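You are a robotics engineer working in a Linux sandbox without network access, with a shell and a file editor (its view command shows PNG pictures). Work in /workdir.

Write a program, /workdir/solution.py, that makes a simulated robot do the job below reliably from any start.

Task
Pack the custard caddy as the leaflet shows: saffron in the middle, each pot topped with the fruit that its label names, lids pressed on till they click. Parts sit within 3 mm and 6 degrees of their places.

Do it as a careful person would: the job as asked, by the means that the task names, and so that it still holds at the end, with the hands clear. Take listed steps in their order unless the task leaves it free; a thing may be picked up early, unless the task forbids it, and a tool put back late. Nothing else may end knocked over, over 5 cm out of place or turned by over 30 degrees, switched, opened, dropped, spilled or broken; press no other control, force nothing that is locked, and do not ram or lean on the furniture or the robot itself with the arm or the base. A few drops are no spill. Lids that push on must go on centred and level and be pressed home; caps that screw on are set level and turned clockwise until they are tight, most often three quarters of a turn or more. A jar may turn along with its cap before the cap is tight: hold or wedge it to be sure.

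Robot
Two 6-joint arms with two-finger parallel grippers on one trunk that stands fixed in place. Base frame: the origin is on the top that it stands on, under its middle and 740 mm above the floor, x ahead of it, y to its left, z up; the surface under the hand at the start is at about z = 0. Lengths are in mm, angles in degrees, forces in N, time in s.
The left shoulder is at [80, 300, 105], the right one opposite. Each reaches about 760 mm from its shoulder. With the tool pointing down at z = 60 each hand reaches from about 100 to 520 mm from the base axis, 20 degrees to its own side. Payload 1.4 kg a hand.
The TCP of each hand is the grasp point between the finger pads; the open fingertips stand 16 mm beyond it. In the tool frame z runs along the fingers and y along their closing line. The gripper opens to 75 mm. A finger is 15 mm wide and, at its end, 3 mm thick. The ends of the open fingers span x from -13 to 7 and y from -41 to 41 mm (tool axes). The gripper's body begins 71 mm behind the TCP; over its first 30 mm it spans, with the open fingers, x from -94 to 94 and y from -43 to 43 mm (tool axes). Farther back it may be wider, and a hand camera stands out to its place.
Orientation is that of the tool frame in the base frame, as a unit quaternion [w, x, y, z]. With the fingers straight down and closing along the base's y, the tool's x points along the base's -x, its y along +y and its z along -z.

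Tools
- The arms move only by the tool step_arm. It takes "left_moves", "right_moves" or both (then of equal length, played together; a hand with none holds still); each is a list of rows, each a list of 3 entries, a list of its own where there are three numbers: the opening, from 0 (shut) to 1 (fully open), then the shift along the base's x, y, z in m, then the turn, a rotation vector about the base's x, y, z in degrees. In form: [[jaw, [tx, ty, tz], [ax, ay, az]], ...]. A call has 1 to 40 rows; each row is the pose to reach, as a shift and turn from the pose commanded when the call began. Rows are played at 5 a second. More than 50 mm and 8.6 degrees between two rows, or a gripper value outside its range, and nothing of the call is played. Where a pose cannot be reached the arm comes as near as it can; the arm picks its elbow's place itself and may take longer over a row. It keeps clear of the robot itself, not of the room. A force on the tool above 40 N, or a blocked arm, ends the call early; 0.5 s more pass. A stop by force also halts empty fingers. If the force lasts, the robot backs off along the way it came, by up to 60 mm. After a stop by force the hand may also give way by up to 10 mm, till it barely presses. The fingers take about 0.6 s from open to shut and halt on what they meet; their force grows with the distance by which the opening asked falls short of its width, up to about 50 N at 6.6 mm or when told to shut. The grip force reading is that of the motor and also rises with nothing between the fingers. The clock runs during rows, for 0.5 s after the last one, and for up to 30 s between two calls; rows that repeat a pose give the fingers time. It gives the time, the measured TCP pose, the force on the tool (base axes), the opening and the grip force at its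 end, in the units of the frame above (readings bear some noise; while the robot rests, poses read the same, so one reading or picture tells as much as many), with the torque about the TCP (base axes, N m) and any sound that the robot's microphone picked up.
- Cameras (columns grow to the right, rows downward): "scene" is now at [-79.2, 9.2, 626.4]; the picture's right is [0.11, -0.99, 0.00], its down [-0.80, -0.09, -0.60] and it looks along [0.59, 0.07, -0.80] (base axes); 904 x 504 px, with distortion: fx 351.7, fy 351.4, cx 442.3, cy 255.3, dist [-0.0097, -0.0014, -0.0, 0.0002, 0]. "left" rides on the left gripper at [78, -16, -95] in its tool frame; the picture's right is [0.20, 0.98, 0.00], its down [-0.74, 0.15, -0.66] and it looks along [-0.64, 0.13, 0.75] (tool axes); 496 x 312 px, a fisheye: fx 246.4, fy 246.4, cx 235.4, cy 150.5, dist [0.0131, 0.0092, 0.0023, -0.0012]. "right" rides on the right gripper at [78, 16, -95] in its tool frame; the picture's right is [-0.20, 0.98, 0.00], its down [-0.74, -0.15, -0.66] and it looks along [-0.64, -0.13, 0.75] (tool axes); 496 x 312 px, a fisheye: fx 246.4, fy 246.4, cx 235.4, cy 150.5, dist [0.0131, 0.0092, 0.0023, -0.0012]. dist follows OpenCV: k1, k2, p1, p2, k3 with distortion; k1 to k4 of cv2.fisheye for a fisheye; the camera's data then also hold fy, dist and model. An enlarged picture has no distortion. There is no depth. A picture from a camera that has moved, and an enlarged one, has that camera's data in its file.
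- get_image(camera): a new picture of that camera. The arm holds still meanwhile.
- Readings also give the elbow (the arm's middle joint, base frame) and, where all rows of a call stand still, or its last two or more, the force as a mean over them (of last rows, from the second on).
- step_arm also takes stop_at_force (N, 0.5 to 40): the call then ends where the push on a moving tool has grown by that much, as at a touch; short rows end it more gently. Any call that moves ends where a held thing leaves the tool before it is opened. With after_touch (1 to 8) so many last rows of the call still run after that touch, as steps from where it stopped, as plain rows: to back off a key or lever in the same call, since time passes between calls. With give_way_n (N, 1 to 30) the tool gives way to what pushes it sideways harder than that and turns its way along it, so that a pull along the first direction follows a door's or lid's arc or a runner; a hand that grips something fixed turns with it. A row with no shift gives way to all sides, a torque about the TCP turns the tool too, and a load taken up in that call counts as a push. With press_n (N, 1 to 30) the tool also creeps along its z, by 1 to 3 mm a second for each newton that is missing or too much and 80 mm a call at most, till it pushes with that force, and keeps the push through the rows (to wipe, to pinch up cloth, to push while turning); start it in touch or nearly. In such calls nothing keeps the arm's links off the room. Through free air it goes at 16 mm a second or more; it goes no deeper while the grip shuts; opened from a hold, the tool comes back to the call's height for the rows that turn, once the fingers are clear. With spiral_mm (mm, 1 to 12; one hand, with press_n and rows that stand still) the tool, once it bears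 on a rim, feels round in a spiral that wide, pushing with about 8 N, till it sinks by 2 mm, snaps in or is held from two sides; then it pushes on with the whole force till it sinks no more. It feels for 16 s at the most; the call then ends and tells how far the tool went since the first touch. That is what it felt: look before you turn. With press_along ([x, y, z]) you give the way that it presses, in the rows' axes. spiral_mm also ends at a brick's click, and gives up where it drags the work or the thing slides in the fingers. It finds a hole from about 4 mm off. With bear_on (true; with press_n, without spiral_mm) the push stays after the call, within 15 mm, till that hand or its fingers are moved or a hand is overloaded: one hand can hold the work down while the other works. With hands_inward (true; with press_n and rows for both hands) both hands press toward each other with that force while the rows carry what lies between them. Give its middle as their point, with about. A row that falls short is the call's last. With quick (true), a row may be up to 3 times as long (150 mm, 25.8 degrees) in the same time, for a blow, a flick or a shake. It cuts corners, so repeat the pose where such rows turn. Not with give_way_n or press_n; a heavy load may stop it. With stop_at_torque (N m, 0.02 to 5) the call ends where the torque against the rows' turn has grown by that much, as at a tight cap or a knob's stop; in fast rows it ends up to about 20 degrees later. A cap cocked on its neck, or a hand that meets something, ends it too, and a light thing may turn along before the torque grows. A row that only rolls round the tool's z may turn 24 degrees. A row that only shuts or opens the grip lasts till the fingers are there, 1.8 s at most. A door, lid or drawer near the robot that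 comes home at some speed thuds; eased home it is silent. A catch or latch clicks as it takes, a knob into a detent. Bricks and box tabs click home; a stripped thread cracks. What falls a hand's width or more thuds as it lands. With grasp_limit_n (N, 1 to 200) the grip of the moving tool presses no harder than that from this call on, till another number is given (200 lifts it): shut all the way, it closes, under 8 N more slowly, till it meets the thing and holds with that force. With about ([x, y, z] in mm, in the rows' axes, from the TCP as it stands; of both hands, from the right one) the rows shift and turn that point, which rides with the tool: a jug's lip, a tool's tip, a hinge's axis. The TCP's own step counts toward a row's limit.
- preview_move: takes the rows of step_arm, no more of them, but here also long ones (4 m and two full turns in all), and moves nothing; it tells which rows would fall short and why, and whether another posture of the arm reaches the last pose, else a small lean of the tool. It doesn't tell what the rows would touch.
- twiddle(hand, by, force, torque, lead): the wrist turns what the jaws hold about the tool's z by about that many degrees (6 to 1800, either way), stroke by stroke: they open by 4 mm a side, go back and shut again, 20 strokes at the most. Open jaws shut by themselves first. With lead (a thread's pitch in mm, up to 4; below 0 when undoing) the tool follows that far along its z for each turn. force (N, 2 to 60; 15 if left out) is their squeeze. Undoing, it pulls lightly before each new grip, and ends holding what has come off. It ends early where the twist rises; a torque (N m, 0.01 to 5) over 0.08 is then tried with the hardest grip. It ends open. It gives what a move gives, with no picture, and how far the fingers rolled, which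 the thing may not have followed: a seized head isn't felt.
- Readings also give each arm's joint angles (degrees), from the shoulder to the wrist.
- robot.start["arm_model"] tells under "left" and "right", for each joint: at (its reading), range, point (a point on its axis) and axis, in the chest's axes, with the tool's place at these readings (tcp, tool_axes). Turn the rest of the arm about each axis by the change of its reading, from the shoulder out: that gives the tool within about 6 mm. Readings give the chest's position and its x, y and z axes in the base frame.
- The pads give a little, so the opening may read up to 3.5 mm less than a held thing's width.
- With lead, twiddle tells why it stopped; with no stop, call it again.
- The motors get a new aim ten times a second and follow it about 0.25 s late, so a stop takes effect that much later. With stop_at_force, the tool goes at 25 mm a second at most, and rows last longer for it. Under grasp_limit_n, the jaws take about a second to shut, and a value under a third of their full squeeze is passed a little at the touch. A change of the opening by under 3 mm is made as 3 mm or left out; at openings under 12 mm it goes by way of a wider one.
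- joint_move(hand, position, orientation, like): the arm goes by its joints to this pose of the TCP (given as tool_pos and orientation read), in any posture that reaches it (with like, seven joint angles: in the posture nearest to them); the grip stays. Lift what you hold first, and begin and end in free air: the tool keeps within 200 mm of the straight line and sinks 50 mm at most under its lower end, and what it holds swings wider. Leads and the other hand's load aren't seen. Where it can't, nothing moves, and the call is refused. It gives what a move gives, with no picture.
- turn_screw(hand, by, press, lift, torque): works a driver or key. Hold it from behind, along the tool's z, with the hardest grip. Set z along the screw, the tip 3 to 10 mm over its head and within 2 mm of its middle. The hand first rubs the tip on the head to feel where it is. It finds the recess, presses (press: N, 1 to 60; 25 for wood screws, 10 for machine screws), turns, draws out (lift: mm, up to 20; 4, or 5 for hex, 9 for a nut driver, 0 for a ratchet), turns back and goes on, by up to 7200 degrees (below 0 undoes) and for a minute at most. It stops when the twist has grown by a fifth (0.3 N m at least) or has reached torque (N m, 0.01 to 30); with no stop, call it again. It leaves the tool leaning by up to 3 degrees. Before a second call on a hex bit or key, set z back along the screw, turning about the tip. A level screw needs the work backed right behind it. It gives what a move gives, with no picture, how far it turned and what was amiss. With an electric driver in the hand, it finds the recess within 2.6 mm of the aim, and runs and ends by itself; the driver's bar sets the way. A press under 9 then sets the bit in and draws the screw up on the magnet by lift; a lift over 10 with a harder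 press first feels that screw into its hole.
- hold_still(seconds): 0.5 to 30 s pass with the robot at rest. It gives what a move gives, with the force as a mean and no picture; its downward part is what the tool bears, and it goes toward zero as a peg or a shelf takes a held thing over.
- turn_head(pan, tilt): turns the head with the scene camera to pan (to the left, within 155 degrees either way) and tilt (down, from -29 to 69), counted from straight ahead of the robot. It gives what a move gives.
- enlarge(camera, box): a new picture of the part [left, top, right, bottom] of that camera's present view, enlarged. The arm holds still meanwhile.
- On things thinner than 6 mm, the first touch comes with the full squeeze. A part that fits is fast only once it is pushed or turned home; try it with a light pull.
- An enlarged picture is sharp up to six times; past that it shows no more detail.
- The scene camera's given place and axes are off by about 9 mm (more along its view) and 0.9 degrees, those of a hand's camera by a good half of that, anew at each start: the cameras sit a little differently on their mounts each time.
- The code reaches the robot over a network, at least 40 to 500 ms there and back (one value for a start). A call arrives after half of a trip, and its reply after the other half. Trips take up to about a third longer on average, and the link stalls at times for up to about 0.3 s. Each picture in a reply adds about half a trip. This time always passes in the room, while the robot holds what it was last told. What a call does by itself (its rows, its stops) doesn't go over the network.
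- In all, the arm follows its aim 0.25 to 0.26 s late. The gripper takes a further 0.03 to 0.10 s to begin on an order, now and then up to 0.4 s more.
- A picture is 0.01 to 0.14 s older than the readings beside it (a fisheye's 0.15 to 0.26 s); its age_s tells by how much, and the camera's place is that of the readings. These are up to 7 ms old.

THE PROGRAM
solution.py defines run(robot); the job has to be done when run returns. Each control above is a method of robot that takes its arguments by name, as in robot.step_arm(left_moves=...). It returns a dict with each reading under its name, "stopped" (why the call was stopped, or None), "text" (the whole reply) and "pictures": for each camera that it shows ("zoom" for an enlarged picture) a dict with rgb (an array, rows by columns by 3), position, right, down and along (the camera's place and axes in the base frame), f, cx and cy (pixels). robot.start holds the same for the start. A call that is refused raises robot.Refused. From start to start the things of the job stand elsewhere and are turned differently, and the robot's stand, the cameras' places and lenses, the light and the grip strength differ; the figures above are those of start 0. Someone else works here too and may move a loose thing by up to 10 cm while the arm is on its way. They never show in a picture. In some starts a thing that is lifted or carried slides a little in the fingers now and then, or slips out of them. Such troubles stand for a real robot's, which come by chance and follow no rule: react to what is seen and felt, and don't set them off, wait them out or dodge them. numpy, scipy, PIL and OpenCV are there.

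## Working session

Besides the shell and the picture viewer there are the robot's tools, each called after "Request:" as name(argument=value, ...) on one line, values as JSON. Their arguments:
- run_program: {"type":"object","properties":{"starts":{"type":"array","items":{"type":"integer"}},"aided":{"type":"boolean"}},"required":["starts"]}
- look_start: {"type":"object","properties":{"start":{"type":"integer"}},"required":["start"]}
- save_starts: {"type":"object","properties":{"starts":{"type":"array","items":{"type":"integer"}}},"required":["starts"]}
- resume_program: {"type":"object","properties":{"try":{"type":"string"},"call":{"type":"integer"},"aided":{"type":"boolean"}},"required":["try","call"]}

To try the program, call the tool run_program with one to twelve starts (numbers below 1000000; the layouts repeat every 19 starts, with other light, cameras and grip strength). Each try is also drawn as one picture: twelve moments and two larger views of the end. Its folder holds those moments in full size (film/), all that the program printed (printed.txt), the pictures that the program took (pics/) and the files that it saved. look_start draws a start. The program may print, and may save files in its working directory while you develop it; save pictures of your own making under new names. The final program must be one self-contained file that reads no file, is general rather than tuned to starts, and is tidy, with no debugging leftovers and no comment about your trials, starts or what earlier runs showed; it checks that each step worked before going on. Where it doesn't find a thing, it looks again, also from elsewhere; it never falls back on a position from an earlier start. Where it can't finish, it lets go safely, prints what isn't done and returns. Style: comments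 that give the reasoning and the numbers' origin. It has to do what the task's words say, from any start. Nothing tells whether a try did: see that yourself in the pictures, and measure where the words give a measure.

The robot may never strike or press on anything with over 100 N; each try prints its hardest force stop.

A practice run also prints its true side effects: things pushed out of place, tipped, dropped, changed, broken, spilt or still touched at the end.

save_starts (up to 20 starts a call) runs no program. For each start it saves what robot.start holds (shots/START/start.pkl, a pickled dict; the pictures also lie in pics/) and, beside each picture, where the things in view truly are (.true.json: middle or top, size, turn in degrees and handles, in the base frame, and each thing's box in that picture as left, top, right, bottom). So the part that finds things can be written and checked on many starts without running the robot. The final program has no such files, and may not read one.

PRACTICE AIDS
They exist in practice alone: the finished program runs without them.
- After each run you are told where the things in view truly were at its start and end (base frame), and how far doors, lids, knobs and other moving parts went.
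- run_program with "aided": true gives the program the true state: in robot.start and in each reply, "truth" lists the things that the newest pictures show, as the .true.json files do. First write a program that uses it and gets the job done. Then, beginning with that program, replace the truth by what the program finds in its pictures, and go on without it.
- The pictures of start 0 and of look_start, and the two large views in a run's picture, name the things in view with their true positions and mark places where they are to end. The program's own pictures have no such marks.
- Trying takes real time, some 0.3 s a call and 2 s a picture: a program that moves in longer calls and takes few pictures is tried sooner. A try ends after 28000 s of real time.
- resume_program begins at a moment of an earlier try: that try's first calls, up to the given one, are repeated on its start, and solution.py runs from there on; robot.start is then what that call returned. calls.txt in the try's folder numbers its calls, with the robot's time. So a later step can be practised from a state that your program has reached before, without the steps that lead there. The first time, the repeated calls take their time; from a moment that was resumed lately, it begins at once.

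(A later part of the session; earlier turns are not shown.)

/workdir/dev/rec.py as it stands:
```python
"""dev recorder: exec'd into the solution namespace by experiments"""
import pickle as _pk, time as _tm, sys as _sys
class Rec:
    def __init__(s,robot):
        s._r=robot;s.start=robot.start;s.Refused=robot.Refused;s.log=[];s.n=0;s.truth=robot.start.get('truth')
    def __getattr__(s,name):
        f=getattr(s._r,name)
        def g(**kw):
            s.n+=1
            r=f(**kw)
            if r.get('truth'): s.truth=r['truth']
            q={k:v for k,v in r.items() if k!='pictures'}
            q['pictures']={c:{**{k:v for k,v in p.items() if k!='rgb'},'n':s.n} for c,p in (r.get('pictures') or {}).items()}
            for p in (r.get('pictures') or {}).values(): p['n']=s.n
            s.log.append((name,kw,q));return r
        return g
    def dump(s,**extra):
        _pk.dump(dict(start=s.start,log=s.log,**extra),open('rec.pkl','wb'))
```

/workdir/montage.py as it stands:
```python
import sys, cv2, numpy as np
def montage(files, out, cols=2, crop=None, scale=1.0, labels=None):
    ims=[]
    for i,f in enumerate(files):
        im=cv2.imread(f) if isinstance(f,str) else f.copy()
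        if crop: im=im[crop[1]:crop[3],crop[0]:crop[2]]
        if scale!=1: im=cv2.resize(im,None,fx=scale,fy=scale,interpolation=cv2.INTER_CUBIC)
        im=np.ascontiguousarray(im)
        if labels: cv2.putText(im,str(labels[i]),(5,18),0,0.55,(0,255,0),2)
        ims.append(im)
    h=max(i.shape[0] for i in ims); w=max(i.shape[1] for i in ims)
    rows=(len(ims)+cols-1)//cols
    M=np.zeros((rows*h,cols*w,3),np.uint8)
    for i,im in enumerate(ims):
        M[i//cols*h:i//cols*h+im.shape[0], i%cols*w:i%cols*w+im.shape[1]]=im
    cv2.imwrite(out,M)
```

```bash
cd /workdir; cat src/90_job.py; cat dev/trace.py
```

```text
# ---------------------------------------------------------------------------
# The job.
# ---------------------------------------------------------------------------

FRUITS = {"apple": APPLE, "banana": BANANA, "strawberry": STRAWBERRY, "grape": GRAPE}
# The leaflet draws the apple's skin and the strawberry's tip toward the caddy's +y.
DRAWN_YAW = {APPLE: 0.0, STRAWBERRY: 90 * DEG}
NEEDED = {TIN: 1, POT: 4, LID: 4, **{fruit: 1 for fruit in FRUITS.values()}}
# A true fit finds a third or more of a part's edges, a fit to something else a fifth at most.
LEAST_SCORE = 0.25


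def seat_in_caddy(part, well):
    x, y = WELLS.get(well, (0, 0))
    z = {TIN: 0, POT: 0, LID: SHOULDER}.get(part, CUSTARD_TOP)
    return standing(x, y, WELL_FLOOR + z, DRAWN_YAW.get(part, 0.0))


def log(*a):
    pass


class Load:
    """A thing in the fingers. `grasp` is its pose in the tool's frame, `taken` that at the grip."""

    def __init__(self, thing, hold, grasp, opening):
        self.thing, self.hold, self.grasp, self.taken, self.opening = thing, hold, grasp, grasp, opening


class Job:
    def __init__(self, robot):
        self.robot, self.head = robot, None
        self.arms = [Arm(robot, "left"), Arm(robot, "right")]
        self.caddy, self.fixed, self.loose, self.packed = None, ROBOT_PARTS, [], {}

    # --- what is where ---

    def around(self, *without):
        things = self.fixed + self.loose + [self.caddy] + list(self.packed.values())
        return [t for t in things if t is not None and t not in without]

    @property
    def boards(self):
        return [t for t in self.fixed if t.shape is Board]

    def caddy_shape(self):
        return Caddy([well for part, well in self.packed if part in (TIN, POT)])

    def seat(self, part, well):
        return self.caddy.pose @ seat_in_caddy(part, well)

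    def over_caddy(self, thing):
        return Caddy.solid.distance(place_of(inv(self.caddy.pose), thing.middle) * [1, 1, 0]) < 1

    def move_caddy(self, T):
        self.caddy = Thing(Caddy, T)
        for (part, well), thing in self.packed.items():
            thing.pose = self.seat(part, well)

    def hide_packed(self, view):
        for thing in self.packed.values():
            view.hide(place_of(thing.pose, thing.shape.hull.cloud), 1.5)
        return view

    def survey(self):
        self.head = self.head or Head(self.robot)
        tiles = self.head.tiles()
        self.move_caddy(self.head.find_caddy(tiles, self.caddy_shape()))
        view = top_view(tiles, self.head.camera)
        leaflet = find_leaflet(view, self.caddy.pose)
        for thing in leaflet:
            view.hide(thing.cloud, 6)
        self.fixed = ROBOT_PARTS + leaflet + find_boards(view)
        for thing in [self.caddy, *self.packed.values()]:
            view.hide(thing.cloud, 2)
        missing = {part: count - sum(p is part for p, _ in self.packed) for part, count in NEEDED.items()}
        self.loose = find_large(POT, missing[POT], view, custard_map(view), self.boards)
        small = [part for part in (TIN, *FRUITS.values()) if missing[part]]
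        self.loose += find_small(small + [LEMON], view, self.boards)
        self.loose += find_large(LID, missing[LID], view, lid_map(view), self.boards)
        log("survey", self)

    def sight_caddy(self, arm, shift, turn, tries=2):
        """The caddy as this arm's camera sees it now, past what is packed and what is held."""
        T = self.caddy.pose
        view = self.hide_packed(arm.look(place_of(T, block((-110, -115, CADDY_TOP), (110, 110, CADDY_TOP + 0.1), 30))))
        for thing in self.loose:
            view.hide(place_of(thing.pose, thing.shape.hull.cloud), 1.5)
        found = fit(self.caddy_shape(), T, view, freedom(shift, turn, lever=view.eye - T[:3, 3]), tries)
        log("caddy", view, self.caddy_shape(), found, T)
        if found.score < 0.45:
            raise Trouble("the caddy isn't where it was")
        return found.pose

    def follow_caddy(self, arm):
        """Takes the caddy to be where the hand sees it, so that the arm's own errors cancel."""
        self.move_caddy(self.sight_caddy(arm, 2, 0.6))

    def calibrate(self, arm):
        """Finds the camera's place from the fingers, and the arm's errors from eight views of the caddy."""
        view = arm.look(place_of(arm.tool, finger_points(arm.opening)[:72]))
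        view.camera, view.hidden = np.eye(4), 0 * view.hidden
        guess = inv(arm.model.mount)
        fingers = fit(Fingers(arm.opening), guess, view, freedom(6, 0.5, lever=-guess[:3, 3]), tries=4)
        sightings = []
        while len(sightings) < 8:
            tools = outlooks(arm.model, self.caddy.middle, [240, 320])
            room = clearance(tools, hand_points(arm.jaw, arm.model.mount), self.around())
            tools = tools[(room > 39) & (tools[:, 2, 3] > 130)]
            joints = arm.model.joints_for(tools)
            # Each view is as unlike the earlier ones as can be; the inner joints count for more.
            novelty = [norm((joints - q) * [2, 1.5, 1.5, 1, 1, 0.5]) for q, _ in sightings]
            self.travel(arm, tools[np.argmax(np.min(novelty, 0) if novelty else arm.model.slack(tools))])
            seen = self.sight_caddy(arm, *((8, 3, 4) if len(sightings) < 2 else (3, 0.8)))
            sightings.append((arm.q, self.caddy.pose @ inv(seen) @ arm.camera))
            arm.model = arm.model.calibrated(sightings, fingers if fingers.score > 0.5 else None)
        arm.calibrated = True
        log("calibrated", arm, fingers, sightings)

    # --- getting about ---

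    def check(self, arm, went_through):
        """After a move: the load is still there, and nothing stopped the arm."""
        load = arm.load
        if load:
            load.thing.pose = arm.tool @ load.grasp
            if arm.opening < load.opening - 6:
                arm.load = None
                log("slip", arm, load)
                raise Trouble("the %s slipped out of the fingers" % load.thing.shape.name)
        if not went_through:
            raise Trouble("the %s arm was stopped: %s" % (arm.side, arm.reply["stopped"]))

    def go(self, arm, joints):
        points, held = hand_points(max(arm.jaw, arm.opening), arm.model.mount), arm.load and arm.load.thing
        if held:
            points = np.vstack([points, place_of(arm.load.grasp, held.shape.solid.cloud)])
        path, margin = way_between(arm.model, arm.q, joints, points, self.around(held))
        log("way", margin)
        self.check(arm, arm.follow(path, CARRY_PACE if held else FREE_PACE))

    def travel(self, arm, tool):
        for other in self.arms:
            if other is not arm:
                self.park(other)
        self.go(arm, arm.model.joints_for(tool))

    def park(self, arm):
        if abs(arm.q - REST[arm.side]).max() > 4 * DEG:
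            self.go(arm, REST[arm.side])

    # --- measuring parts with a hand's camera ---

    def look_at(self, arm, thing, margin):
        view = arm.look(thing.middle + BALL * (norm(thing.shape.solid.half[1:]) + margin))
        view.plain = not (self.over_caddy(thing) or arm.load)
        return view

    def inspect(self, arm, thing, wide):
        """Measures a loose thing. Its height is known the better over the caddy."""
        part, height = thing.shape, 0.7 if self.over_caddy(thing) else 2.0
        view = self.look_at(arm, thing, 22 if wide else 8)
        guesses = thing.pose[None]
        if wide and view.plain:
            rests = part.rests[:1] if part.spins and tilt_of(thing.pose) < 45 * DEG else part.rests
            guesses = np.concatenate([guesses, resting_guesses(part, view, thing.middle, self.boards, rests)])
        found = fit(part, guesses, view, lambda T: part.lying_leeway(T, *((4, 8) if wide else (1.5, 3)), height), tries=2)
        log("inspect", view, part, found, thing.pose)
        if found.score < LEAST_SCORE:
            raise Trouble("the %s isn't where it was" % part.name)
        thing.pose = found.pose

    def check_grasp(self, arm):
        """Measures how the held part sits in the fingers: as it was taken, unless it has slid."""
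        load, part = arm.load, arm.load.thing.shape
        view = self.look_at(arm, load.thing, 7)
        guess, axes = arm.tool @ load.taken, arm.tool[:3, :3]
        shape = part
        if part in (BANANA, LID):
            shape = Squeezed(part, load.taken[1, :3], min((arm.opening + 0.5) / load.hold.width, 1))
        found = fit(shape, guess, view, part.leeway(guess, (0.7, 0.7, 0.7), (1, 1.5, 1.5), axes), tries=2)
        slid = fit(shape, guess, view, part.leeway(guess, (3, 1.5, 5), (2, 8, 4), axes), tries=4)
        log("slid", found.score, slid.score)
        found = slid if slid.score > 1.15 * found.score else found
        log("in hand", view, part, found, guess, shape)
        if found.score < LEAST_SCORE:
            raise Trouble("the %s doesn't sit in the fingers as it should" % part.name)
        load.thing.pose, load.grasp = found.pose, inv(arm.tool) @ found.pose

    # --- taking a part ---

    def plan(self, thing, well):
        part, move = thing.shape, Move()
        for hold in HOLDS[part]:
            for any_spin in (False, True) if part in DRAWN_YAW else (True,):
                if move.cost == np.inf:
                    move = plan(self.arms, thing, hold, Goal(self.seat(part, well), any_spin, True), self.around(thing))
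        return move

    def approach(self, thing, well, move):
        """Looks at a thing from the planned side and thinks again, until the plan stands."""
        for _ in range(3):
            arm = move.arm
            arm.jaw = move.hold.opening
            self.travel(arm, backed(thing.pose @ move.grip, LOOK_FAR))
            self.inspect(arm, thing, True)
            earlier, move = move, self.plan(thing, well)
            if move.cost == np.inf:
                raise Trouble("the %s can't be gripped" % thing.shape.name)
            turn = norm(step_between(arm.tool, thing.pose @ move.grip)[3:])
            if move.arm is arm and turn < 30 * DEG:
                break
        return move

    def take(self, thing, move):
        arm, hold, part = move.arm, move.hold, thing.shape
        arm.jaw = hold.opening
        self.travel(arm, backed(thing.pose @ move.grip, LOOK_NEAR))
        if self.over_caddy(thing):
            within = inv(self.caddy.pose) @ thing.pose
            self.follow_caddy(arm)
            thing.pose = self.caddy.pose @ within
        self.inspect(arm, thing, False)
        tool = thing.pose @ move.grip
        if hold is not HOLDS[part][0]:
            arm.settle(backed(tool, hold.width / 2 + 5), 1.0)
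        self.check(arm, arm.glide(tool))
        if arm.miss(tool) > 6:
            raise Trouble("something is in the fingers' way at the %s" % part.name)
        arm.settle(tool, 1.5, 2)
        log("before grip", arm, tool, thing)
        self.inspect(arm, thing, False)
        # The fingers will push the part to the middle between them.
        grasp = inv(arm.tool) @ thing.pose
        grasp = shifted(grasp, -Y * place_of(grasp, place_of(move.grip, 10 * UP))[1])
        arm.set_jaw(0, grasp_limit_n=hold.force)
        log("gripped", arm, thing)
        if not -7 < arm.opening - hold.width < 4:
            arm.set_jaw(hold.opening)
            raise Trouble("the fingers missed the %s" % part.name)
        arm.load = Load(thing, hold, grasp, arm.opening)
        self.check(arm, arm.rise(LIFT))
        self.check_grasp(arm)

    # --- leaving it ---

    def leaving_pose(self, arm, goal):
        T = way_to_leave(arm.model, arm.load, goal, self.around(arm.load.thing))
        if T is None:
            raise Trouble("the %s can't be put there from this grip" % arm.load.thing.shape.name)
        return T

    def let_go(self, arm):
        hold, arm.load = arm.load.hold, None
        arm.set_jaw(max(arm.opening, hold.width) + hold.play)
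        self.check(arm, arm.rise(LIFT))

    def set_down(self, arm, goal):
        load, T = arm.load, self.leaving_pose(arm, goal)
        self.travel(arm, shifted(T, 25 * UP) @ inv(load.grasp))
        self.check(arm, arm.glide(T @ inv(load.grasp)))
        self.let_go(arm)
        load.thing.pose = goal.pose if load.thing.shape.spins or tilt_of(inv(goal.pose) @ T) > DEG else T

    def insert(self, arm, goal):
        """Brings the load over its seat, aims from two heights, lowers it and lets go."""
        load, part = arm.load, arm.load.thing.shape
        seat = inv(self.caddy.pose) @ self.leaving_pose(arm, goal)
        # How far above its seat the part first meets something. A lid has to pass over the fruit, too.
        entry = {TIN: CADDY_TOP - WELL_FLOOR, POT: CADDY_TOP - WELL_FLOOR, LID: RIM - SHOULDER}.get(part, RIM - CUSTARD_TOP)
        hover = entry + (34 if part is LID else 15)

        def tool(height):
            return shifted(self.caddy.pose @ seat, height * UP) @ inv(load.grasp)

        def aim():
            self.check_grasp(arm)
            self.follow_caddy(arm)
            self.leaving_pose(arm, Goal(self.caddy.pose @ seat, False, True))

        self.travel(arm, tool(hover))
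        for _ in range(3):
            aim()
            self.check(arm, arm.glide(tool(entry + 4)))
            aim()
            arm.settle(tool(entry + 3), 1.0)
            log("above", arm, tool(entry + 3), "")
            self.check(arm, arm.glide(tool(load.hold.drop)))
            log("down", arm, tool(load.hold.drop), "")
            if arm.tool[2, 3] < tool(load.hold.drop + 6)[2, 3]:
                if part in FRUITS.values():
                    arm.settle(tool(load.hold.drop), 0.9)
                    log("down", arm, tool(load.hold.drop), "")
                return self.let_go(arm)
            self.check(arm, arm.rise(entry + 10))
        raise Trouble("the %s won't go in" % part.name)

    def misplacement(self, arm, thing, well):
        """How far a part that was just left lies beside its seat and above it, and its tilt."""
        part = thing.shape
        self.follow_caddy(arm)
        seat = self.seat(part, well)
        guess = standing(*seat[:3, 3], yaw_of(thing.pose))
        thing.pose = guess
        view = self.look_at(arm, thing, 12)
        height = 0.5 if part in FRUITS.values() else 3
        found = fit(part, guess, view, part.leeway(guess, (2.5, 2.5, height), 4), tries=4)
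        log("placed", view, part, found, guess)
        if found.score < LEAST_SCORE:
            raise Trouble("the %s isn't in its place" % part.name)
        thing.pose = found.pose
        offset = thing.middle - place_of(seat, part.solid.middle)
        return norm(offset[:2]), offset[2], tilt_of(inv(seat) @ found.pose)

    def press(self, arm, lid):
        """Presses a lid home with the shut fingers' tips on the middle of its top."""
        arm.set_jaw(0, grasp_limit_n=10)
        axes = tool_axes(*grid(HEADINGS * DEG, np.arange(-30, 46, 7.5) * DEG))
        # A leaning finger touches with the lower corner of its tip.
        corner = np.where(axes[:, 2, :1] < -0.05, 6, np.where(axes[:, 2, :1] > 0.05, -7, 0)) * X + FINGERTIP * UP
        tools = pose(axes, place_of(lid.pose, 2 * LID.solid.middle) - (axes @ corner[..., None])[..., 0])
        cost = effort(arm.model, tools, 0, self.around(lid)) + norm(step_between(arm.tool, tools)[:, 3:])
        tool = tools[np.argmin(cost)]
        self.travel(arm, shifted(tool, 12 * UP))
        arm.settle(shifted(tool, 8 * UP), 1.5)
        log("above", arm, tool, "")
        for k in range(16):
            arm.send(np.tile(np.r_[-2.0 * UP, 0, 0, 0], (3, 1)))
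            log("down", arm, tool, k)
            if "click" in arm.reply["text"] or arm.reply["stopped"]:
                break
        clicked = "click" in arm.reply["text"]
        arm.jaw = 0
        arm.rise(LIFT + 2 * k)
        return clicked

    def pack(self, part, well):
        """Brings a part to its seat; false if none of its kind can be gripped as things stand."""
        for attempt in range(8):
            things = [t for t in self.loose if t.shape is part]
            choices = [(self.plan(t, well), t) for t in [t for t in things if self.over_caddy(t)] or things]
            if not choices:
                raise Trouble("no %s is in sight" % part.name)
            move, thing = min(choices, key=lambda c: c[0].cost)
            if move.cost == np.inf:
                return False
            log("plan", part, well, move, thing)
            move = self.approach(thing, well, move)
            self.take(thing, move)
            if not move.goal.final:
                self.set_down(move.arm, move.goal)
                continue
            self.insert(move.arm, move.goal)
            beside, above, tilt = self.misplacement(move.arm, thing, well)
            if part is LID:
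                done = beside < 3 and self.press(move.arm, thing)
                self.misplacement(move.arm, thing, well)
            elif part in (TIN, POT):
                done = beside < 3 and above < 5
            else:
                done = beside < 4.9 + 0.2 * attempt
            if done:
                self.loose.remove(thing)
                self.packed[part, well] = thing
                self.move_caddy(self.caddy.pose)
                return True
        raise Trouble("the %s doesn't come to sit right" % part.name)

    def stages(self):
        """What is left to do, in the leaflet's order. Far wells come first, to save reaching over."""
        def far_first(side):
            return sorted(WELLS, key=lambda well: -norm(self.seat(POT, well)[:3, 3] - FOOT[side]))
        stages = [[(TIN, "middle")], [(POT, well) for well in far_first("left")],
                  [(FRUITS[well], well) for well in far_first("right")], [(LID, well) for well in far_first("right")]]
        stages = [[step for step in stage if step not in self.packed] for stage in stages]
        return [stage for stage in stages if stage]

    def clear_hands(self):
        """Sets down whatever is held, and takes both hands out of the way."""
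        for arm in self.arms:
            if abs(arm.q - REST[arm.side]).max() > 4 * DEG:
                arm.rise(max(130 - arm.tool[2, 3], 0) + 1)
            if arm.load:
                thing = arm.load.thing
                for spot in free_spots(self.around(thing), thing.middle):
                    goal = Goal(resting(thing.shape, UPRIGHT, spot), True)
                    if arm.load and way_to_leave(arm.model, arm.load, goal, self.around(thing)) is not None:
                        self.set_down(arm, goal)
            self.park(arm)

    def pack_all(self):
        while self.stages():
            stage = self.stages()[0]
            if not any(self.pack(*step) for step in stage):
                raise Trouble("the %s can't be gripped" % stage[0][0].name)

    def work(self):
        for _ in range(3):
            try:
                self.clear_hands()
                self.survey()
                for arm in self.arms:
                    if not arm.calibrated:
                        self.calibrate(arm)
                self.pack_all()
                self.clear_hands()
                return
            except Trouble as trouble:
                log("TROUBLE", trouble)
                print("Starting afresh: %s." % trouble)

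exec(open('/workdir/dev/rec.py').read())
import traceback as _tb
np.set_printoptions(suppress=True,linewidth=200,precision=1)
_L=[];_F=open('trace.txt','w');_S={}
_NM={'pot':'custard pot','lid':'dome lid','tin':'saffron tin','banana':'banana slice','grape':'seedless grape','strawberry':'ripe strawberry','apple':'apple piece','lemon':'lemon wedge'}
def _st(A,B):
    s=step_between(A,B);return '%s %s'%(s[:3].round(1),(s[3:]/DEG).round(1))
def _snap(tag,v,shape,T):
    im=np.clip(v.rgb[...,::-1]*min(2.5,130/max(v.rgb.mean(),1)),0,255).astype(np.uint8).copy()
    rows=shape.edges(place_of(inv(T),v.eye));P=v.project(place_of(T,rows[:,:3]))
    for p,o in zip(P,v.shows(P)):
        if abs(p).max()<5000: cv2.circle(im,(int(p[0]*8),int(p[1]*8)),10,(0,255,0) if o else (255,0,0),-1,cv2.LINE_AA,3)
    cv2.imwrite('dbg_%04d_%s.jpg'%(_S['R'].n,tag),im)
def log(tag,*a):
    R=_S['R'];t=''
    if tag=='plan' or tag=='TROUBLE': _save()
    if tag in('caddy','inspect','in hand','placed'):
        v,shape,f,T=a[:4];m=pose(p=shape.solid.middle)
        t='%s sc %.2f sh %.2f d %s tilt %.0f'%(shape.name,f.score,f.shown,_st(T@m,f.pose@m),tilt_of(f.pose)/DEG);_snap(tag.replace(' ','')+'_'+shape.name,v,a[4] if len(a)>4 else shape,f.pose)
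        if tag=='in hand': t+=' '+_S['slid']
        _L.append((tag,R.n,shape.name,dict(camera=v.camera,f=v.f,centre=v.centre,hidden=np.packbits(v.hidden),guess=T,pose=f.pose,score=f.score)))
        if tag=='placed' and R.truth:
            c=[x for x in R.truth if x['name']=='custard caddy'];k=[x for x in R.truth if x['name']==_NM[shape.name]]
            if k:
                x=min(k,key=lambda x:norm(np.array(x['centre'])-(f.pose@m)[:3,3]));t+=' TRUE tilt %s z %s'%(x['tilt'],x['foot_top_z'])
                if c: t+=' local %s'%place_of(inv(standing(*c[0]['centre'][:2],0,c[0]['yaw']*DEG)@pose(p=(0,2.5,0))),x['centre'])+' yaw %.0f'%((x['yaw']-c[0]['yaw']+180)%360-180)+' seen %s yaw %.0f'%(place_of(inv(_S['job'].caddy.pose),(f.pose@m)[:3,3]),yaw_of(inv(_S['job'].caddy.pose)@f.pose)/DEG)
    elif tag=='survey': t=' '.join('%s%s'%(x.shape.name[:3],x.middle.round().astype(int).tolist()) for x in [a[0].caddy]+a[0].loose).replace(', ',',')
    elif tag=='calibrated': t='%s fingers %.2f resid %s'%(a[0].side,a[1].score,np.array([norm(step_between(c,a[0].model.tool_at(q)@a[0].model.mount)[:3]) for q,c in a[2]]).round(1))
    elif tag=='slid':
        _S['slid']='(%.2f %.2f)'%a;return
    elif tag=='way':
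        if a[0]>8: return
        t='%.1f'%a[0]
    elif tag=='plan': t='%s %s cost %.1f %s final %s lean %.0f at %s'%(a[0].name,a[1],a[2].cost,a[2].arm.side,(a[2].goal.final,a[2].goal.any_spin,HOLDS[a[0]].index(a[2].hold)),180-tilt_of(a[2].grip)/DEG,a[3].middle.round())
    elif tag in('before grip','above','down'):
        r=a[0].reply;t='%s F %s w %.1f %s %s'%(_st(a[1],a[0].tool),r[a[0].side+'_force'],a[0].opening,a[2] if tag!='before grip' else '',r['stopped'] or '')
        t+=' '+' '.join(l for l in r['text'].splitlines() if 'sound' in l.lower() or 'click' in l.lower() or 'hear' in l.lower() or 'reach' in l.lower())
    elif tag=='slip': t='%s at %s: %s'%(a[1].thing.shape.name,a[1].thing.middle.round(),a[0].reply['stopped'])
    elif tag=='gripped': t='w %.1f f %.1f'%(a[0].opening,a[0].reply[a[0].side+'_finger_force'])
    else: t=' '.join(str(x) for x in a)
    print(R.n,tag,t,file=_F,flush=True)
_SH={x.name:x for x in (POT,LID,TIN,BANANA,GRAPE,STRAWBERRY,APPLE,LEMON,Board,Leaflet,Post,Plate,Caddy)}
def _save():
    j=_S['job'];f=lambda L:[(t.shape.name,t.pose) for t in L]
    if j.caddy is not None: _pk.dump(dict(start=_S['R'].start,caddy=j.caddy.pose,fixed=f(j.fixed),loose=f(j.loose),packed=[(p.name,w,t.pose) for (p,w),t in j.packed.items()],head=j.head.camera,arms=[(a.model.errors,a.lead,a.jaw,a.calibrated) for a in j.arms]),open('state_%04d.pkl'%_S['R'].n,'wb'))
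def _load(R,fn,n):
    d=_pk.load(open(fn,'rb'));now=R.start;R.start=d['start'];j=Job(R);f=lambda L:[Thing(_SH[n],T) for n,T in L];R.n=n
    j.caddy=Thing(Caddy,d['caddy']);j.fixed=f(d['fixed']);j.loose=f(d['loose']);j.packed={(_SH[p],w):Thing(_SH[p],T) for p,w,T in d['packed']}
    j.head=Head.__new__(Head);j.head.lens=Lens(R,'scene');j.head.camera=d['head'];j.head.calibrated=True
    r=R.hold_still(seconds=0.5)
    for a,(e,lead,jaw,c) in zip(j.arms,d['arms']):
        a.model=ArmModel(a.side,a.model.given_mount,e);a.lead,a.jaw,a.calibrated=lead,jaw,c;a.note(r)
    return j
_RESUME=None
def _experiment(job):
    try: job.pack_all();job.clear_hands()
    except Trouble as t: log('TROUBLE',t);job.work()
def run(robot):
    R=_S['R']=Rec(robot);t0=_tm.time();c0=_tm.process_time();job=_S['job']=_load(R,*_RESUME) if _RESUME else Job(R)
    try: _experiment(job) if _RESUME else job.work()
    except Exception: print(_tb.format_exc()[-300:]);print(_tb.format_exc(),file=_F)
    finally:
        R.dump(L=_L,models={a.side:(a.model.given_mount,a.model.errors) for a in job.arms});print('calls',R.n,'real %.0f cpu %.0f'%(_tm.time()-t0,_tm.process_time()-c0));_F.flush()
```

View /workdir/tmp/m0.png

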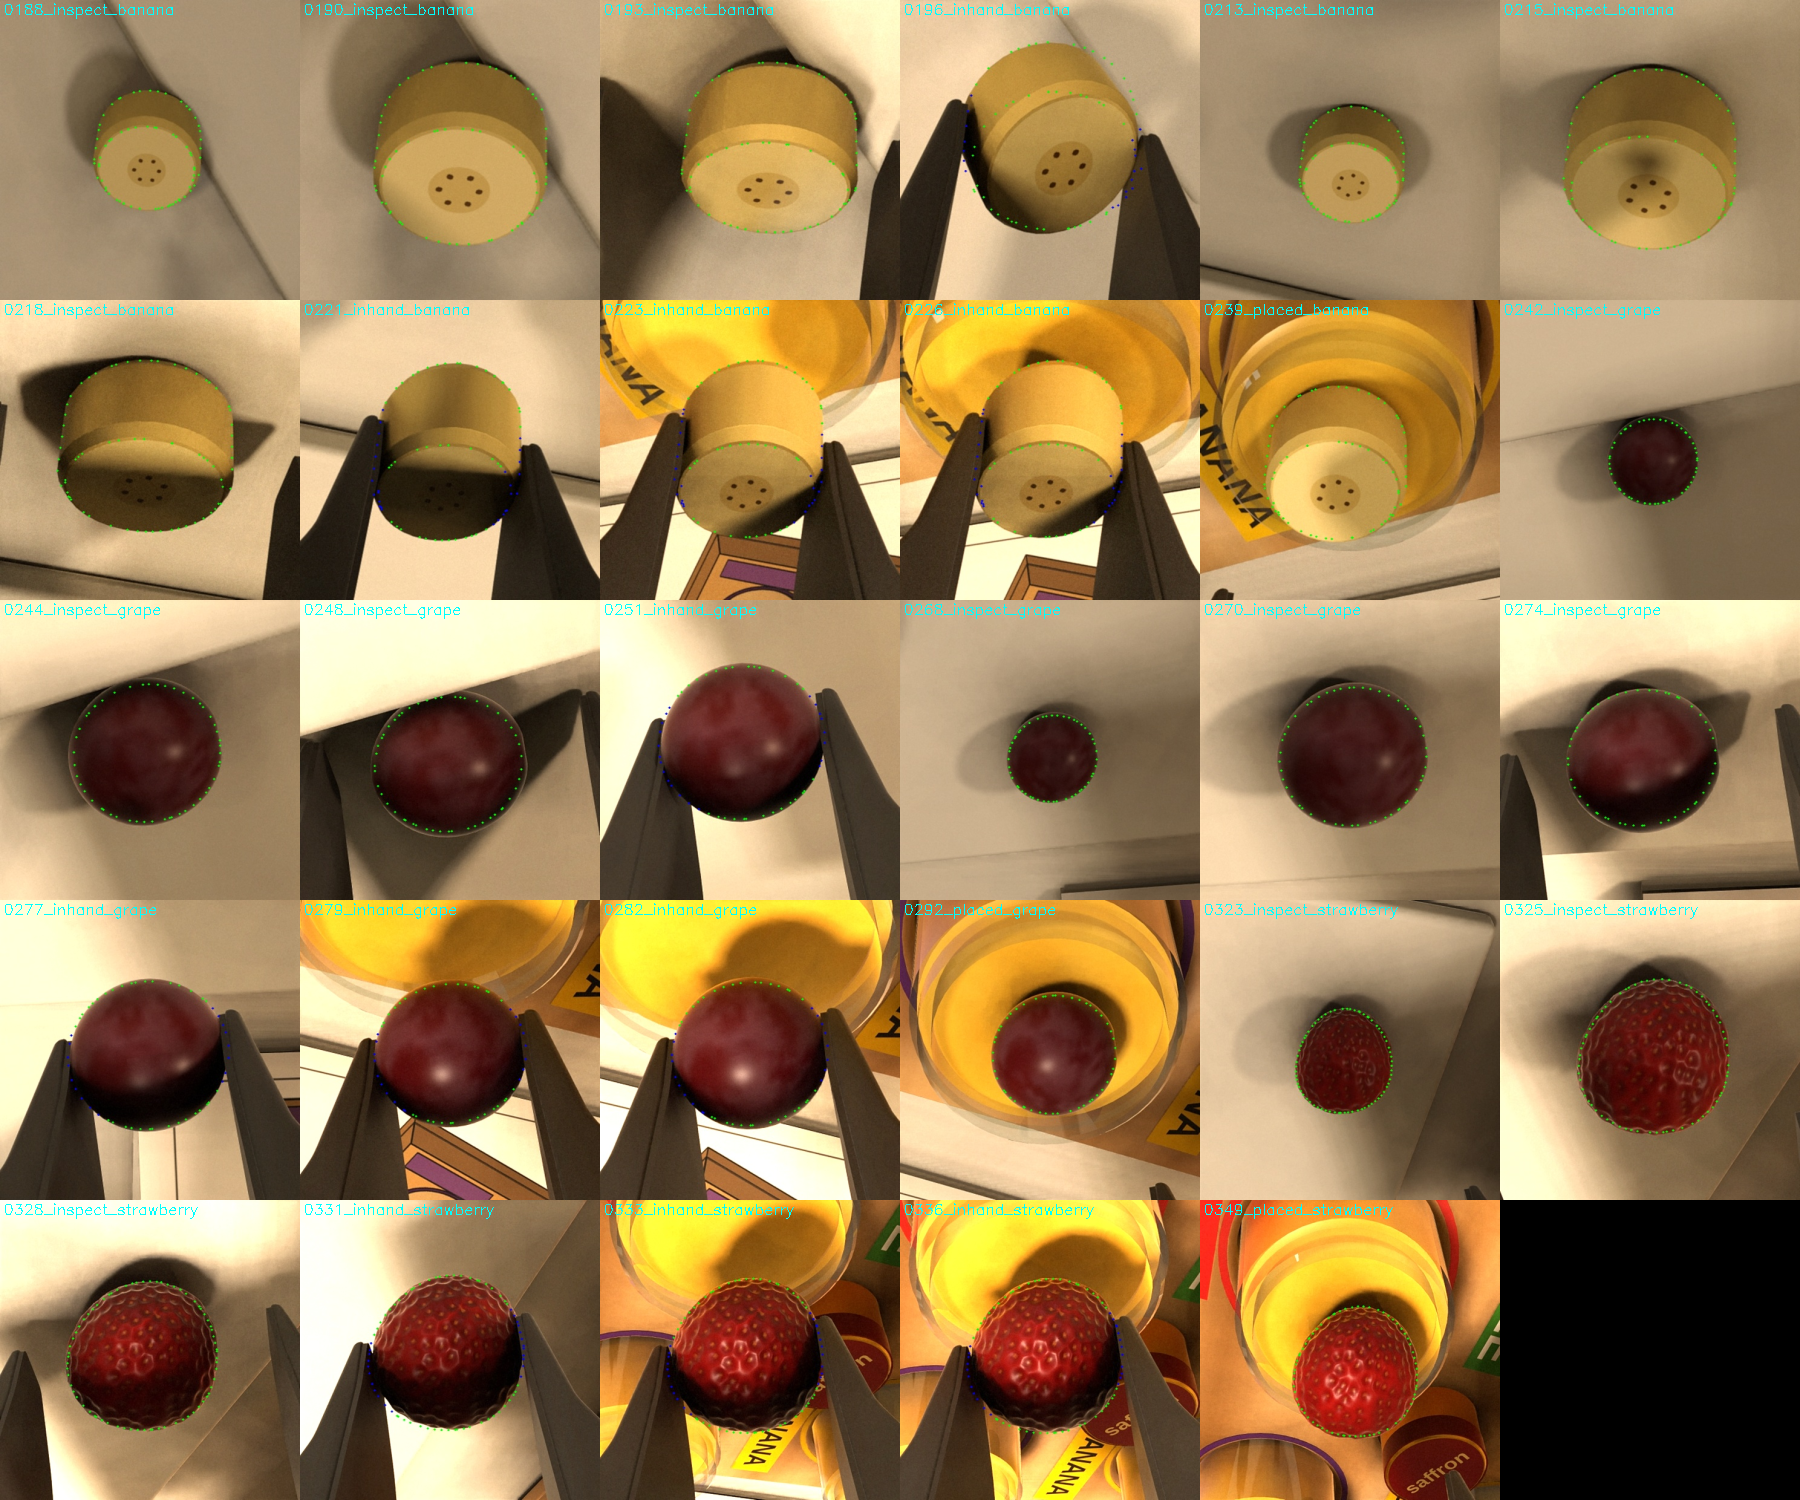

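```bash
cd /workdir; cat tmp/ex.py; cat dev/rp.py; cat dev/rec.py; cat dev/mont.py; cat dev/bundle.py; ls runs | tail -30; ls tmp | head -80
```

```text
class Arm2(Arm):
    mode='A';F=FRICTION
    def send(s,steps,**o):
        s.cmd=moved(s.cmd,steps[-1]);return Arm.send(s,steps,**o)
    def play(s,rows,**o):
        if s.mode=='A': return Arm.play(s,rows,**o)
        c=s.model.joints_read(s.cmd);leads=[c-s.q]
        for change in np.diff(np.vstack([s.q,rows]),axis=0): leads.append(np.clip(leads[-1]+3*change,-s.F,s.F) if s.mode in 'BC' else np.clip(0.6*leads[-1]+2*change,-s.F,s.F))
        if s.mode in 'DE':
            tot=rows[-1]-np.vstack([s.q,rows])[max(0,len(rows)-3)];leads[-1]=np.clip(2*tot,-s.F,s.F)
        J=np.vstack([rows+leads[1:],rows[-1]+leads[-1]]+([rows[-1]] if s.mode in 'CE' else []))
        for k in range(0,len(J),25): s.send(step_between(s.cmd,s.model.reading_at(J[k:k+25])))
        return True
def run(robot):
    R=Rec(robot);arm=Arm2(R,'left');arm.cmd=tool_reading(R.start,'left');rng=np.random.default_rng(1);np.set_printoptions(precision=2)
    T=pose(tool_axes(-0.7,0.35),(380,30,130));arm.follow(arm.model.joints_for(straight(arm.tool,T)[1:]),FREE_PACE)
    for mode in 'ABCE':
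        arm.mode=mode;arm.F=np.array([0.11,0.38,0.3,0.28,0.25,0.17])*DEG;E=[]
        for k in range(16):
            G=shifted(T,rng.uniform(-30,30,3)*[1,1,0]);H=shifted(G,18*UP);e=[]
            arm.glide(shifted(H,20*UP),CARRY_PACE);e.append(arm.tool[:3,3]-H[:3,3]-20*UP)
            arm.glide(H);e.append(arm.tool[:3,3]-H[:3,3]);arm.glide(H);e.append(arm.tool[:3,3]-H[:3,3])
            for _ in range(3): arm.glide(G);e.append(arm.tool[:3,3]-G[:3,3])
            p=arm.tool[:3,3];arm.set_jaw(40+10*(k%2));e.append(arm.tool[:3,3]-p);E.append(e)
        E=np.array(E);print(mode,'horiz',np.sqrt((E[...,:2]**2).sum(2).mean(0)),'vert',np.sqrt((E[...,2]**2).mean(0)),'meanz',E[...,2].mean(0))
    R.dump()
from d import *
import sol
PARTS={p.name:p for p in (POT,LID,TIN,BANANA,GRAPE,STRAWBERRY,APPLE,LEMON)}
def entries(n,s,tag=None,name=None):
    d=rundir(n,s);r=pickle.load(open(d+'/rec.pkl','rb'));out=[]
    for t,k,nm,e in r['L']:
        if (tag is None or t in tag) and (name is None or nm==name):
            v=mkview(d,k,e['camera'],e['f'],e['centre']);v.hidden=np.unpackbits(e['hidden'])[:v.hidden.size].reshape(v.hidden.shape).copy()
            out.append(dict(e,tag=t,n=k,name=nm,view=v,reply=r['log'][k-1][2]))
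    return out,r
def st(A,B):
    s=step_between(A,B);return '%s %s'%(s[:3].round(1),(s[3:]/DEG).round(1))
SH={x.name:x for x in (POT,LID,TIN,BANANA,GRAPE,STRAWBERRY,APPLE,LEMON,Board,Leaflet,Post,Plate,Caddy)}
class FakeRobot:
    def __init__(s,start): s.start=start
def job_at(n,s,k):
    d=pickle.load(open(rundir(n,s)+'/state_%04d.pkl'%k,'rb'));j=Job(FakeRobot(d['start']));f=lambda L:[Thing(SH[n],T) for n,T in L]
    j.caddy=Thing(Caddy,d['caddy']);j.fixed=f(d['fixed']);j.loose=f(d['loose']);j.packed={(SH[p],w):Thing(SH[p],T) for p,w,T in d['packed']}
    for a,(e,lead,jaw,c) in zip(j.arms,d['arms']): a.model=ArmModel(a.side,a.model.given_mount,e);a.lead,a.jaw,a.calibrated=lead,jaw,c
    return j
"""dev recorder: exec'd into the solution namespace by experiments"""
import pickle as _pk, time as _tm, sys as _sys
class Rec:
    def __init__(s,robot):
        s._r=robot;s.start=robot.start;s.Refused=robot.Refused;s.log=[];s.n=0;s.truth=robot.start.get('truth')
    def __getattr__(s,name):
        f=getattr(s._r,name)
        def g(**kw):
            s.n+=1
            r=f(**kw)
            if r.get('truth'): s.truth=r['truth']
            q={k:v for k,v in r.items() if k!='pictures'}
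            q['pictures']={c:{**{k:v for k,v in p.items() if k!='rgb'},'n':s.n} for c,p in (r.get('pictures') or {}).items()}
            for p in (r.get('pictures') or {}).values(): p['n']=s.n
            s.log.append((name,kw,q));return r
        return g
    def dump(s,**extra):
        _pk.dump(dict(start=s.start,log=s.log,**extra),open('rec.pkl','wb'))
import sys,glob;sys.path.insert(0,'/workdir');import cv2,numpy as np
from montage import montage
d=sorted(glob.glob(f'/workdir/runs/{int(sys.argv[1]):03d}_start{sys.argv[2]}'))[0];lo,hi=int(sys.argv[3]),int(sys.argv[4]);pat=sys.argv[5] if len(sys.argv)>5 else '';sz=int(sys.argv[6]) if len(sys.argv)>6 else 300
import re
fs=[f for f in sorted(glob.glob(d+'/dbg_*.jpg')) if lo<=int(f.split('dbg_')[1][:4])<=hi and re.search(pat,f.split('dbg_')[1])]
ims=[cv2.putText(cv2.resize(cv2.imread(f),(sz,sz),interpolation=cv2.INTER_AREA),f.split('dbg_')[1][:-4],(3,14),0,.5,(255,255,0),1) for f in fs]
montage(ims,'/workdir/tmp/m0.png',min(len(ims),1800//sz));print(len(ims))
from d import *
import copy
class W:
    def __init__(s,o,detail): s.edges=o.edges;s.detail=detail
def normals(rows,T,v):
    P=place_of(T,rows[:,POINT]);px=v.project(P)
    al=unit(v.project(P+.05*rows[:,ALONG]@T[:3,:3].T)-px);ac=v.project(P+.05*rows[:,ACROSS]@T[:3,:3].T)-px
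    n=al@np.array([[0,1.],[-1,0]]);return px,n*np.sign((n*ac).sum(1))[:,None]
def bundle(make,p0,sp,sets,detail=.2,widths=(5,4,3,2,1.5,1.2,1,1),sv=.7,spose=(3,3,3,1,1,3)):
    """sets: list of [T, views]; views' cameras get shifted."""
    p=np.array(p0,float);sp=np.array(sp,float);n=len(p);nv=sum(len(s[1]) for s in sets);N=n+6*len(sets)+3*nv;Z=np.zeros(N)
    B=np.diag(np.array(spose)*[1,1,1,DEG,DEG,DEG])
    for w in widths:
        sh=W(make(p),detail);pert=[make(p+np.eye(n)[i]*sp[i]*.2) if sp[i] else None for i in range(n)];A=[];b=[];t=[];iv=n+6*len(sets)
        for si,(T,vs) in enumerate(sets):
            for v in vs:
                c=Crossings(sh,T,v,np.eye(6),3*w*detail+1e-3);off,st=c.nearest(w);J=np.zeros((len(off),N));eye=place_of(inv(T),v.eye)
                for i in range(n):
                    if pert[i] is None: continue
                    o=[]
                    for s_ in (sh,pert[i]):
                        if hasattr(s_,'count'): s_.count*=10
                        rows=s_.edges(eye);px,nn=normals(rows,T,v)
                        if hasattr(s_,'count'): s_.count//=10
                        dd=norm(place_of(T,rows[None,:,POINT])-place_of(T,c.points)[:,None])*c.pixels_per_mm*.15+norm(px[None]-c.pixels[:,None])+30*(1-c.normal@nn.T);k=dd.argmin(1)
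                        o.append(((px[k]-c.pixels)*nn[k]).sum(1))
                    J[:,i]=o[1]/.2
                J[:,n+6*si:n+6*si+6]=c.slopes@B;J[:,iv:iv+3]=-c.slopes[:,:3]*sv;iv+=3
                A.append(J/c.pitch);b.append(off/c.pitch);t.append(np.tanh(st**2))
        A=np.vstack(A);b=np.concatenate(b);t=np.concatenate(t);z=np.zeros(N)
        for _ in range(5):
            wt=t/(1+((b-A@z)/(.5*w))**2);z=np.linalg.solve(A.T@(wt[:,None]*A)+np.eye(N),A.T@(wt*b)-Z)
        Z+=z;p=p+z[:n]*sp;iv=n+6*len(sets)
        for si,s in enumerate(sets):
            s[0]=moved(s[0],B@z[n+6*si:n+6*si+6])
            for v in s[1]: v.camera=shifted(v.camera,z[iv:iv+3]*sv);iv+=3
    print('score %.2f'%(t*np.exp(-.5*(b-A@z)**2)).mean(),p.round(2),'viewshift rms %.2f'%(Z[n+6*len(sets):].std()*sv))
    return p
def colours(shape,T,vs,pitch=2.5):
    """mean measured jump per distinct expected change"""
    D={}
    for v in vs:
        rows=shape.edges(place_of(inv(T),v.eye));px,n=normals(rows,T,v);ok=v.shows(px);L=v.log(.7*pitch)
        at=lambda q:cv2.remap(L,q[None].astype(np.float32),None,cv2.INTER_LINEAR)[0]
        j=at(px+pitch*n)-at(px-pitch*n)
        for r_,j_ in zip(rows[ok],j[ok]): D.setdefault(tuple(np.nan_to_num(r_[CHANGE]).round(2)),[]).append(2*j_)
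    for k,x in D.items(): print('   ',np.array(k),len(x),np.median(x,0).round(2),np.std(x,0).round(2))
012_start99
013_start105
013_start106
013_start107
013_start108
013_start109
013_start110
013_start111
013_start112
013_start113
014_start0
015_start0
015_start1
015_start2
015_start3
015_start5
015_start7
016_start0
017_start0
017_start3
018_start0
018_start3
019_start3
019_start7
020_start3
020_start8
021_start3
022_start3
023_start3
023_start8
a.png
a.txt
a1.py
a2.py
a3.py
a4.py
b.png
b.txt
cad1.pkl
cad2.pkl
cad2k.pkl
e1.py
e2.py
e3.py
e4.py
ex.py
fing.pkl
m0.png
m1.png
m2.png
o1
o2
src_bak1
src_bak2
stage100.pkl
stage101.pkl
stage102.pkl
stage103.pkl
stage104.pkl
stage105.pkl
stage106.pkl
stage107.pkl
stage108.pkl
stage109.pkl
stage110.pkl
stage111.pkl
stage112.pkl
stage113.pkl
stage95.pkl
stage96.pkl
stage97.pkl
stage98.pkl
stage99.pkl
world100.pkl
world101.pkl
world102.pkl
world103.pkl
world104.pkl
world105.pkl
world106.pkl
world107.pkl
world108.pkl
world109.pkl
world110.pkl
world111.pkl
world112.pkl
world113.pkl
world95.pkl
world96.pkl
world97.pkl
world98.pkl
world99.pkl
x1.py
x2.py
```

```bash
cd /workdir; cat runs/021_start3/trace.txt | cut -c1-220 | head -70; ls runs/021_start3 | head; cat dev/d.py; cat dev/sh4.py | head -60
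```

```text
370 caddy caddy sc 0.89 sh 0.17 d [-0.5  0.5 -0.1] [0.  0.  0.1] tilt 0
371 placed lid sc 0.75 sh 0.92 d [-0.8 -0.6  1.2] [ 0.1 -0.1  0. ] tilt 0 TRUE tilt 0 z [57.0, 100.0] local [-49.9  48.6  79. ] yaw 149 seen [-49.4  49.2  78.8] yaw 140
calls.txt
dbg_0370_caddy_caddy.jpg
dbg_0371_placed_lid.jpg
film
film.png
pics
printed.txt
rec.pkl
solution.py
trace.txt
import os;os.environ['OMP_NUM_THREADS']=os.environ['OPENBLAS_NUM_THREADS']='1'
import sys,pickle,glob,time,json
sys.path[:0]=['/workdir/dev','/workdir']
from sol import *
from montage import montage
np.set_printoptions(suppress=True,linewidth=170,precision=3)
def rundir(n,s=None): return sorted(glob.glob(f'/workdir/runs/{n:03d}_start{"*" if s is None else s}'))[0]
def rec(n,s=None): return pickle.load(open(rundir(n,s)+'/rec.pkl','rb'))
import functools
@functools.lru_cache(None)
def picmap(d):
    log=pickle.load(open(d+'/rec.pkl','rb'))['log'];ns=[p['n'] for l in log for p in l[2]['pictures'].values()]
    fs=[f for f in sorted(glob.glob(d+'/pics/*.png'),key=lambda f:int(f.split('/')[-1].split('_')[0])) if '/000_' not in f]
    if len(fs)!=len(ns): print('picmap',len(fs),len(ns));fs=fs[-len(ns):]
    return dict(zip(ns,fs))
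def rgb(d,n): return cv2.imread(picmap(d)[n])[...,::-1].copy()
def mkview(d,n,camera,f,centre,hidden=None):
    v=View({'rgb':rgb(d,n),'f':f,'cx':centre[0],'cy':centre[1]},camera)
    if hidden is not None: v.hidden=hidden.copy()
    return v
def draw(v,shape=None,T=None,scale=1,col=(0,255,0),im=None,gain=1):
    if im is None:
        im=cv2.resize(np.clip(v.rgb[...,::-1]*float(gain),0,255).astype(np.uint8),None,fx=scale,fy=scale,interpolation=cv2.INTER_AREA if scale<1 else cv2.INTER_CUBIC)
    if shape is not None:
        rows=shape.edges(place_of(inv(T),v.eye));P=v.project(place_of(T,rows[:,:3]));ok=v.shows(P)
        for p,o in zip((P+.5)*scale-.5,ok):
            if abs(p).max()<5000: cv2.circle(im,(int(p[0]*8),int(p[1]*8)),8,col if o else (255,0,0),-1,cv2.LINE_AA,3)
    return im
from sh2 import *
from bundle import *
class Lid:
    def __init__(s,p):
        s.p=p;s.count=40
        s.hull=Convex(turned([(p[1],0),(p[3],25),(p[4],33),(p[5],39),(p[6],p[7])],48),lambda c,n:any_change(-.2),40)
    def edges(s,eye):
        p=s.p;k=s.count//40;s.hull.count=s.count
        return np.vstack([arc(p[0],p[2],.25*BRIGHTER,eye,(0,180),56*k),arc(p[1],p[2],-.2*BRIGHTER,eye,(0,180),40*k),s.hull.edges(eye)])
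class Pot:
    def __init__(s,p):
        s.p=p;s.count=40
        s.hull=Convex(turned([(p[0],p[1]),(p[0],p[2])],48),lambda c,n:np.where(abs(n[:,2:])>.9,(.1,-.05,-.6),(.1,-.05,-.5)),40)
    def edges(s,eye):
        p=s.p;k=s.count//40;s.hull.count=s.count
        return np.vstack([s.hull.edges(eye),arc(p[0],p[2],(-.11,-.1,0),eye,(0,70),40*k),arc(p[3],p[4],-.12*BRIGHTER,eye,(0,80),40*k),arc(p[3],p[4],.12*BRIGHTER,eye,(100,180),40*k),
           arc(p[5],p[4],-.13*BRIGHTER,eye,(0,80),40*k),arc(p[5],p[4],.13*BRIGHTER,eye,(100,180),40*k),arc(p[6],p[7],any_change(.14),eye,(0,80),40*k)])
def terms(u):
    x,y,z=u.T;return np.stack([1+0*x,x,y,z,x*y,x*z,y*z,x*x,y*y,x*x*x,x*x*y,x*x*z,x*y*y,x*y*z,y*y*y,y*y*z],1)
U=ball(14)
def straw(p): return Convex(U*(terms(U)@p)[:,None]+[0,0,14.5],lambda c,n:(-.8,-1.7,-1.6),70)
if __name__=='__main__':
  ims=[]
  for w,make,p0,sp,h,det in (('dome',Lid,(26.2,29.4,8,29,27,23,17,43),[.5,.3,1,.5,1,1,1,.5],21.5,.25),('pot',Pot,(26.7,4,42.9,23.6,53,25.4,28,45.5),[.4,1,1,.4,.1,.4,.2,1],26.5,.25),('straw',straw,[15]+[0]*15,[1.5]*16,14.5,.4)):
    vs,T=views(w);Tt=T.copy();T=shifted(T,-UP*h)
    T=fit(W(make(p0),det),T,vs,freedom(2.5),tries=2).pose;sets=[[T,vs]]
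    p=bundle(make,p0,sp,sets,detail=det,spose=(3,3,3,.5,.5,.3) if w!='straw' else (.3,.3,.3,.1,.1,.1));T=sets[0][0];print(w,T[:3,3],Tt[:3,3]);colours(make(p),T,vs)
    if w=='straw': c=make(p).cloud;print('  bbox',c.min(0),c.max(0))
    ims+=[draw(v,make(p),T,.62,gain=1.3) for v in vs[:6]]
  montage(ims,'../tmp/m0.png',6)
```

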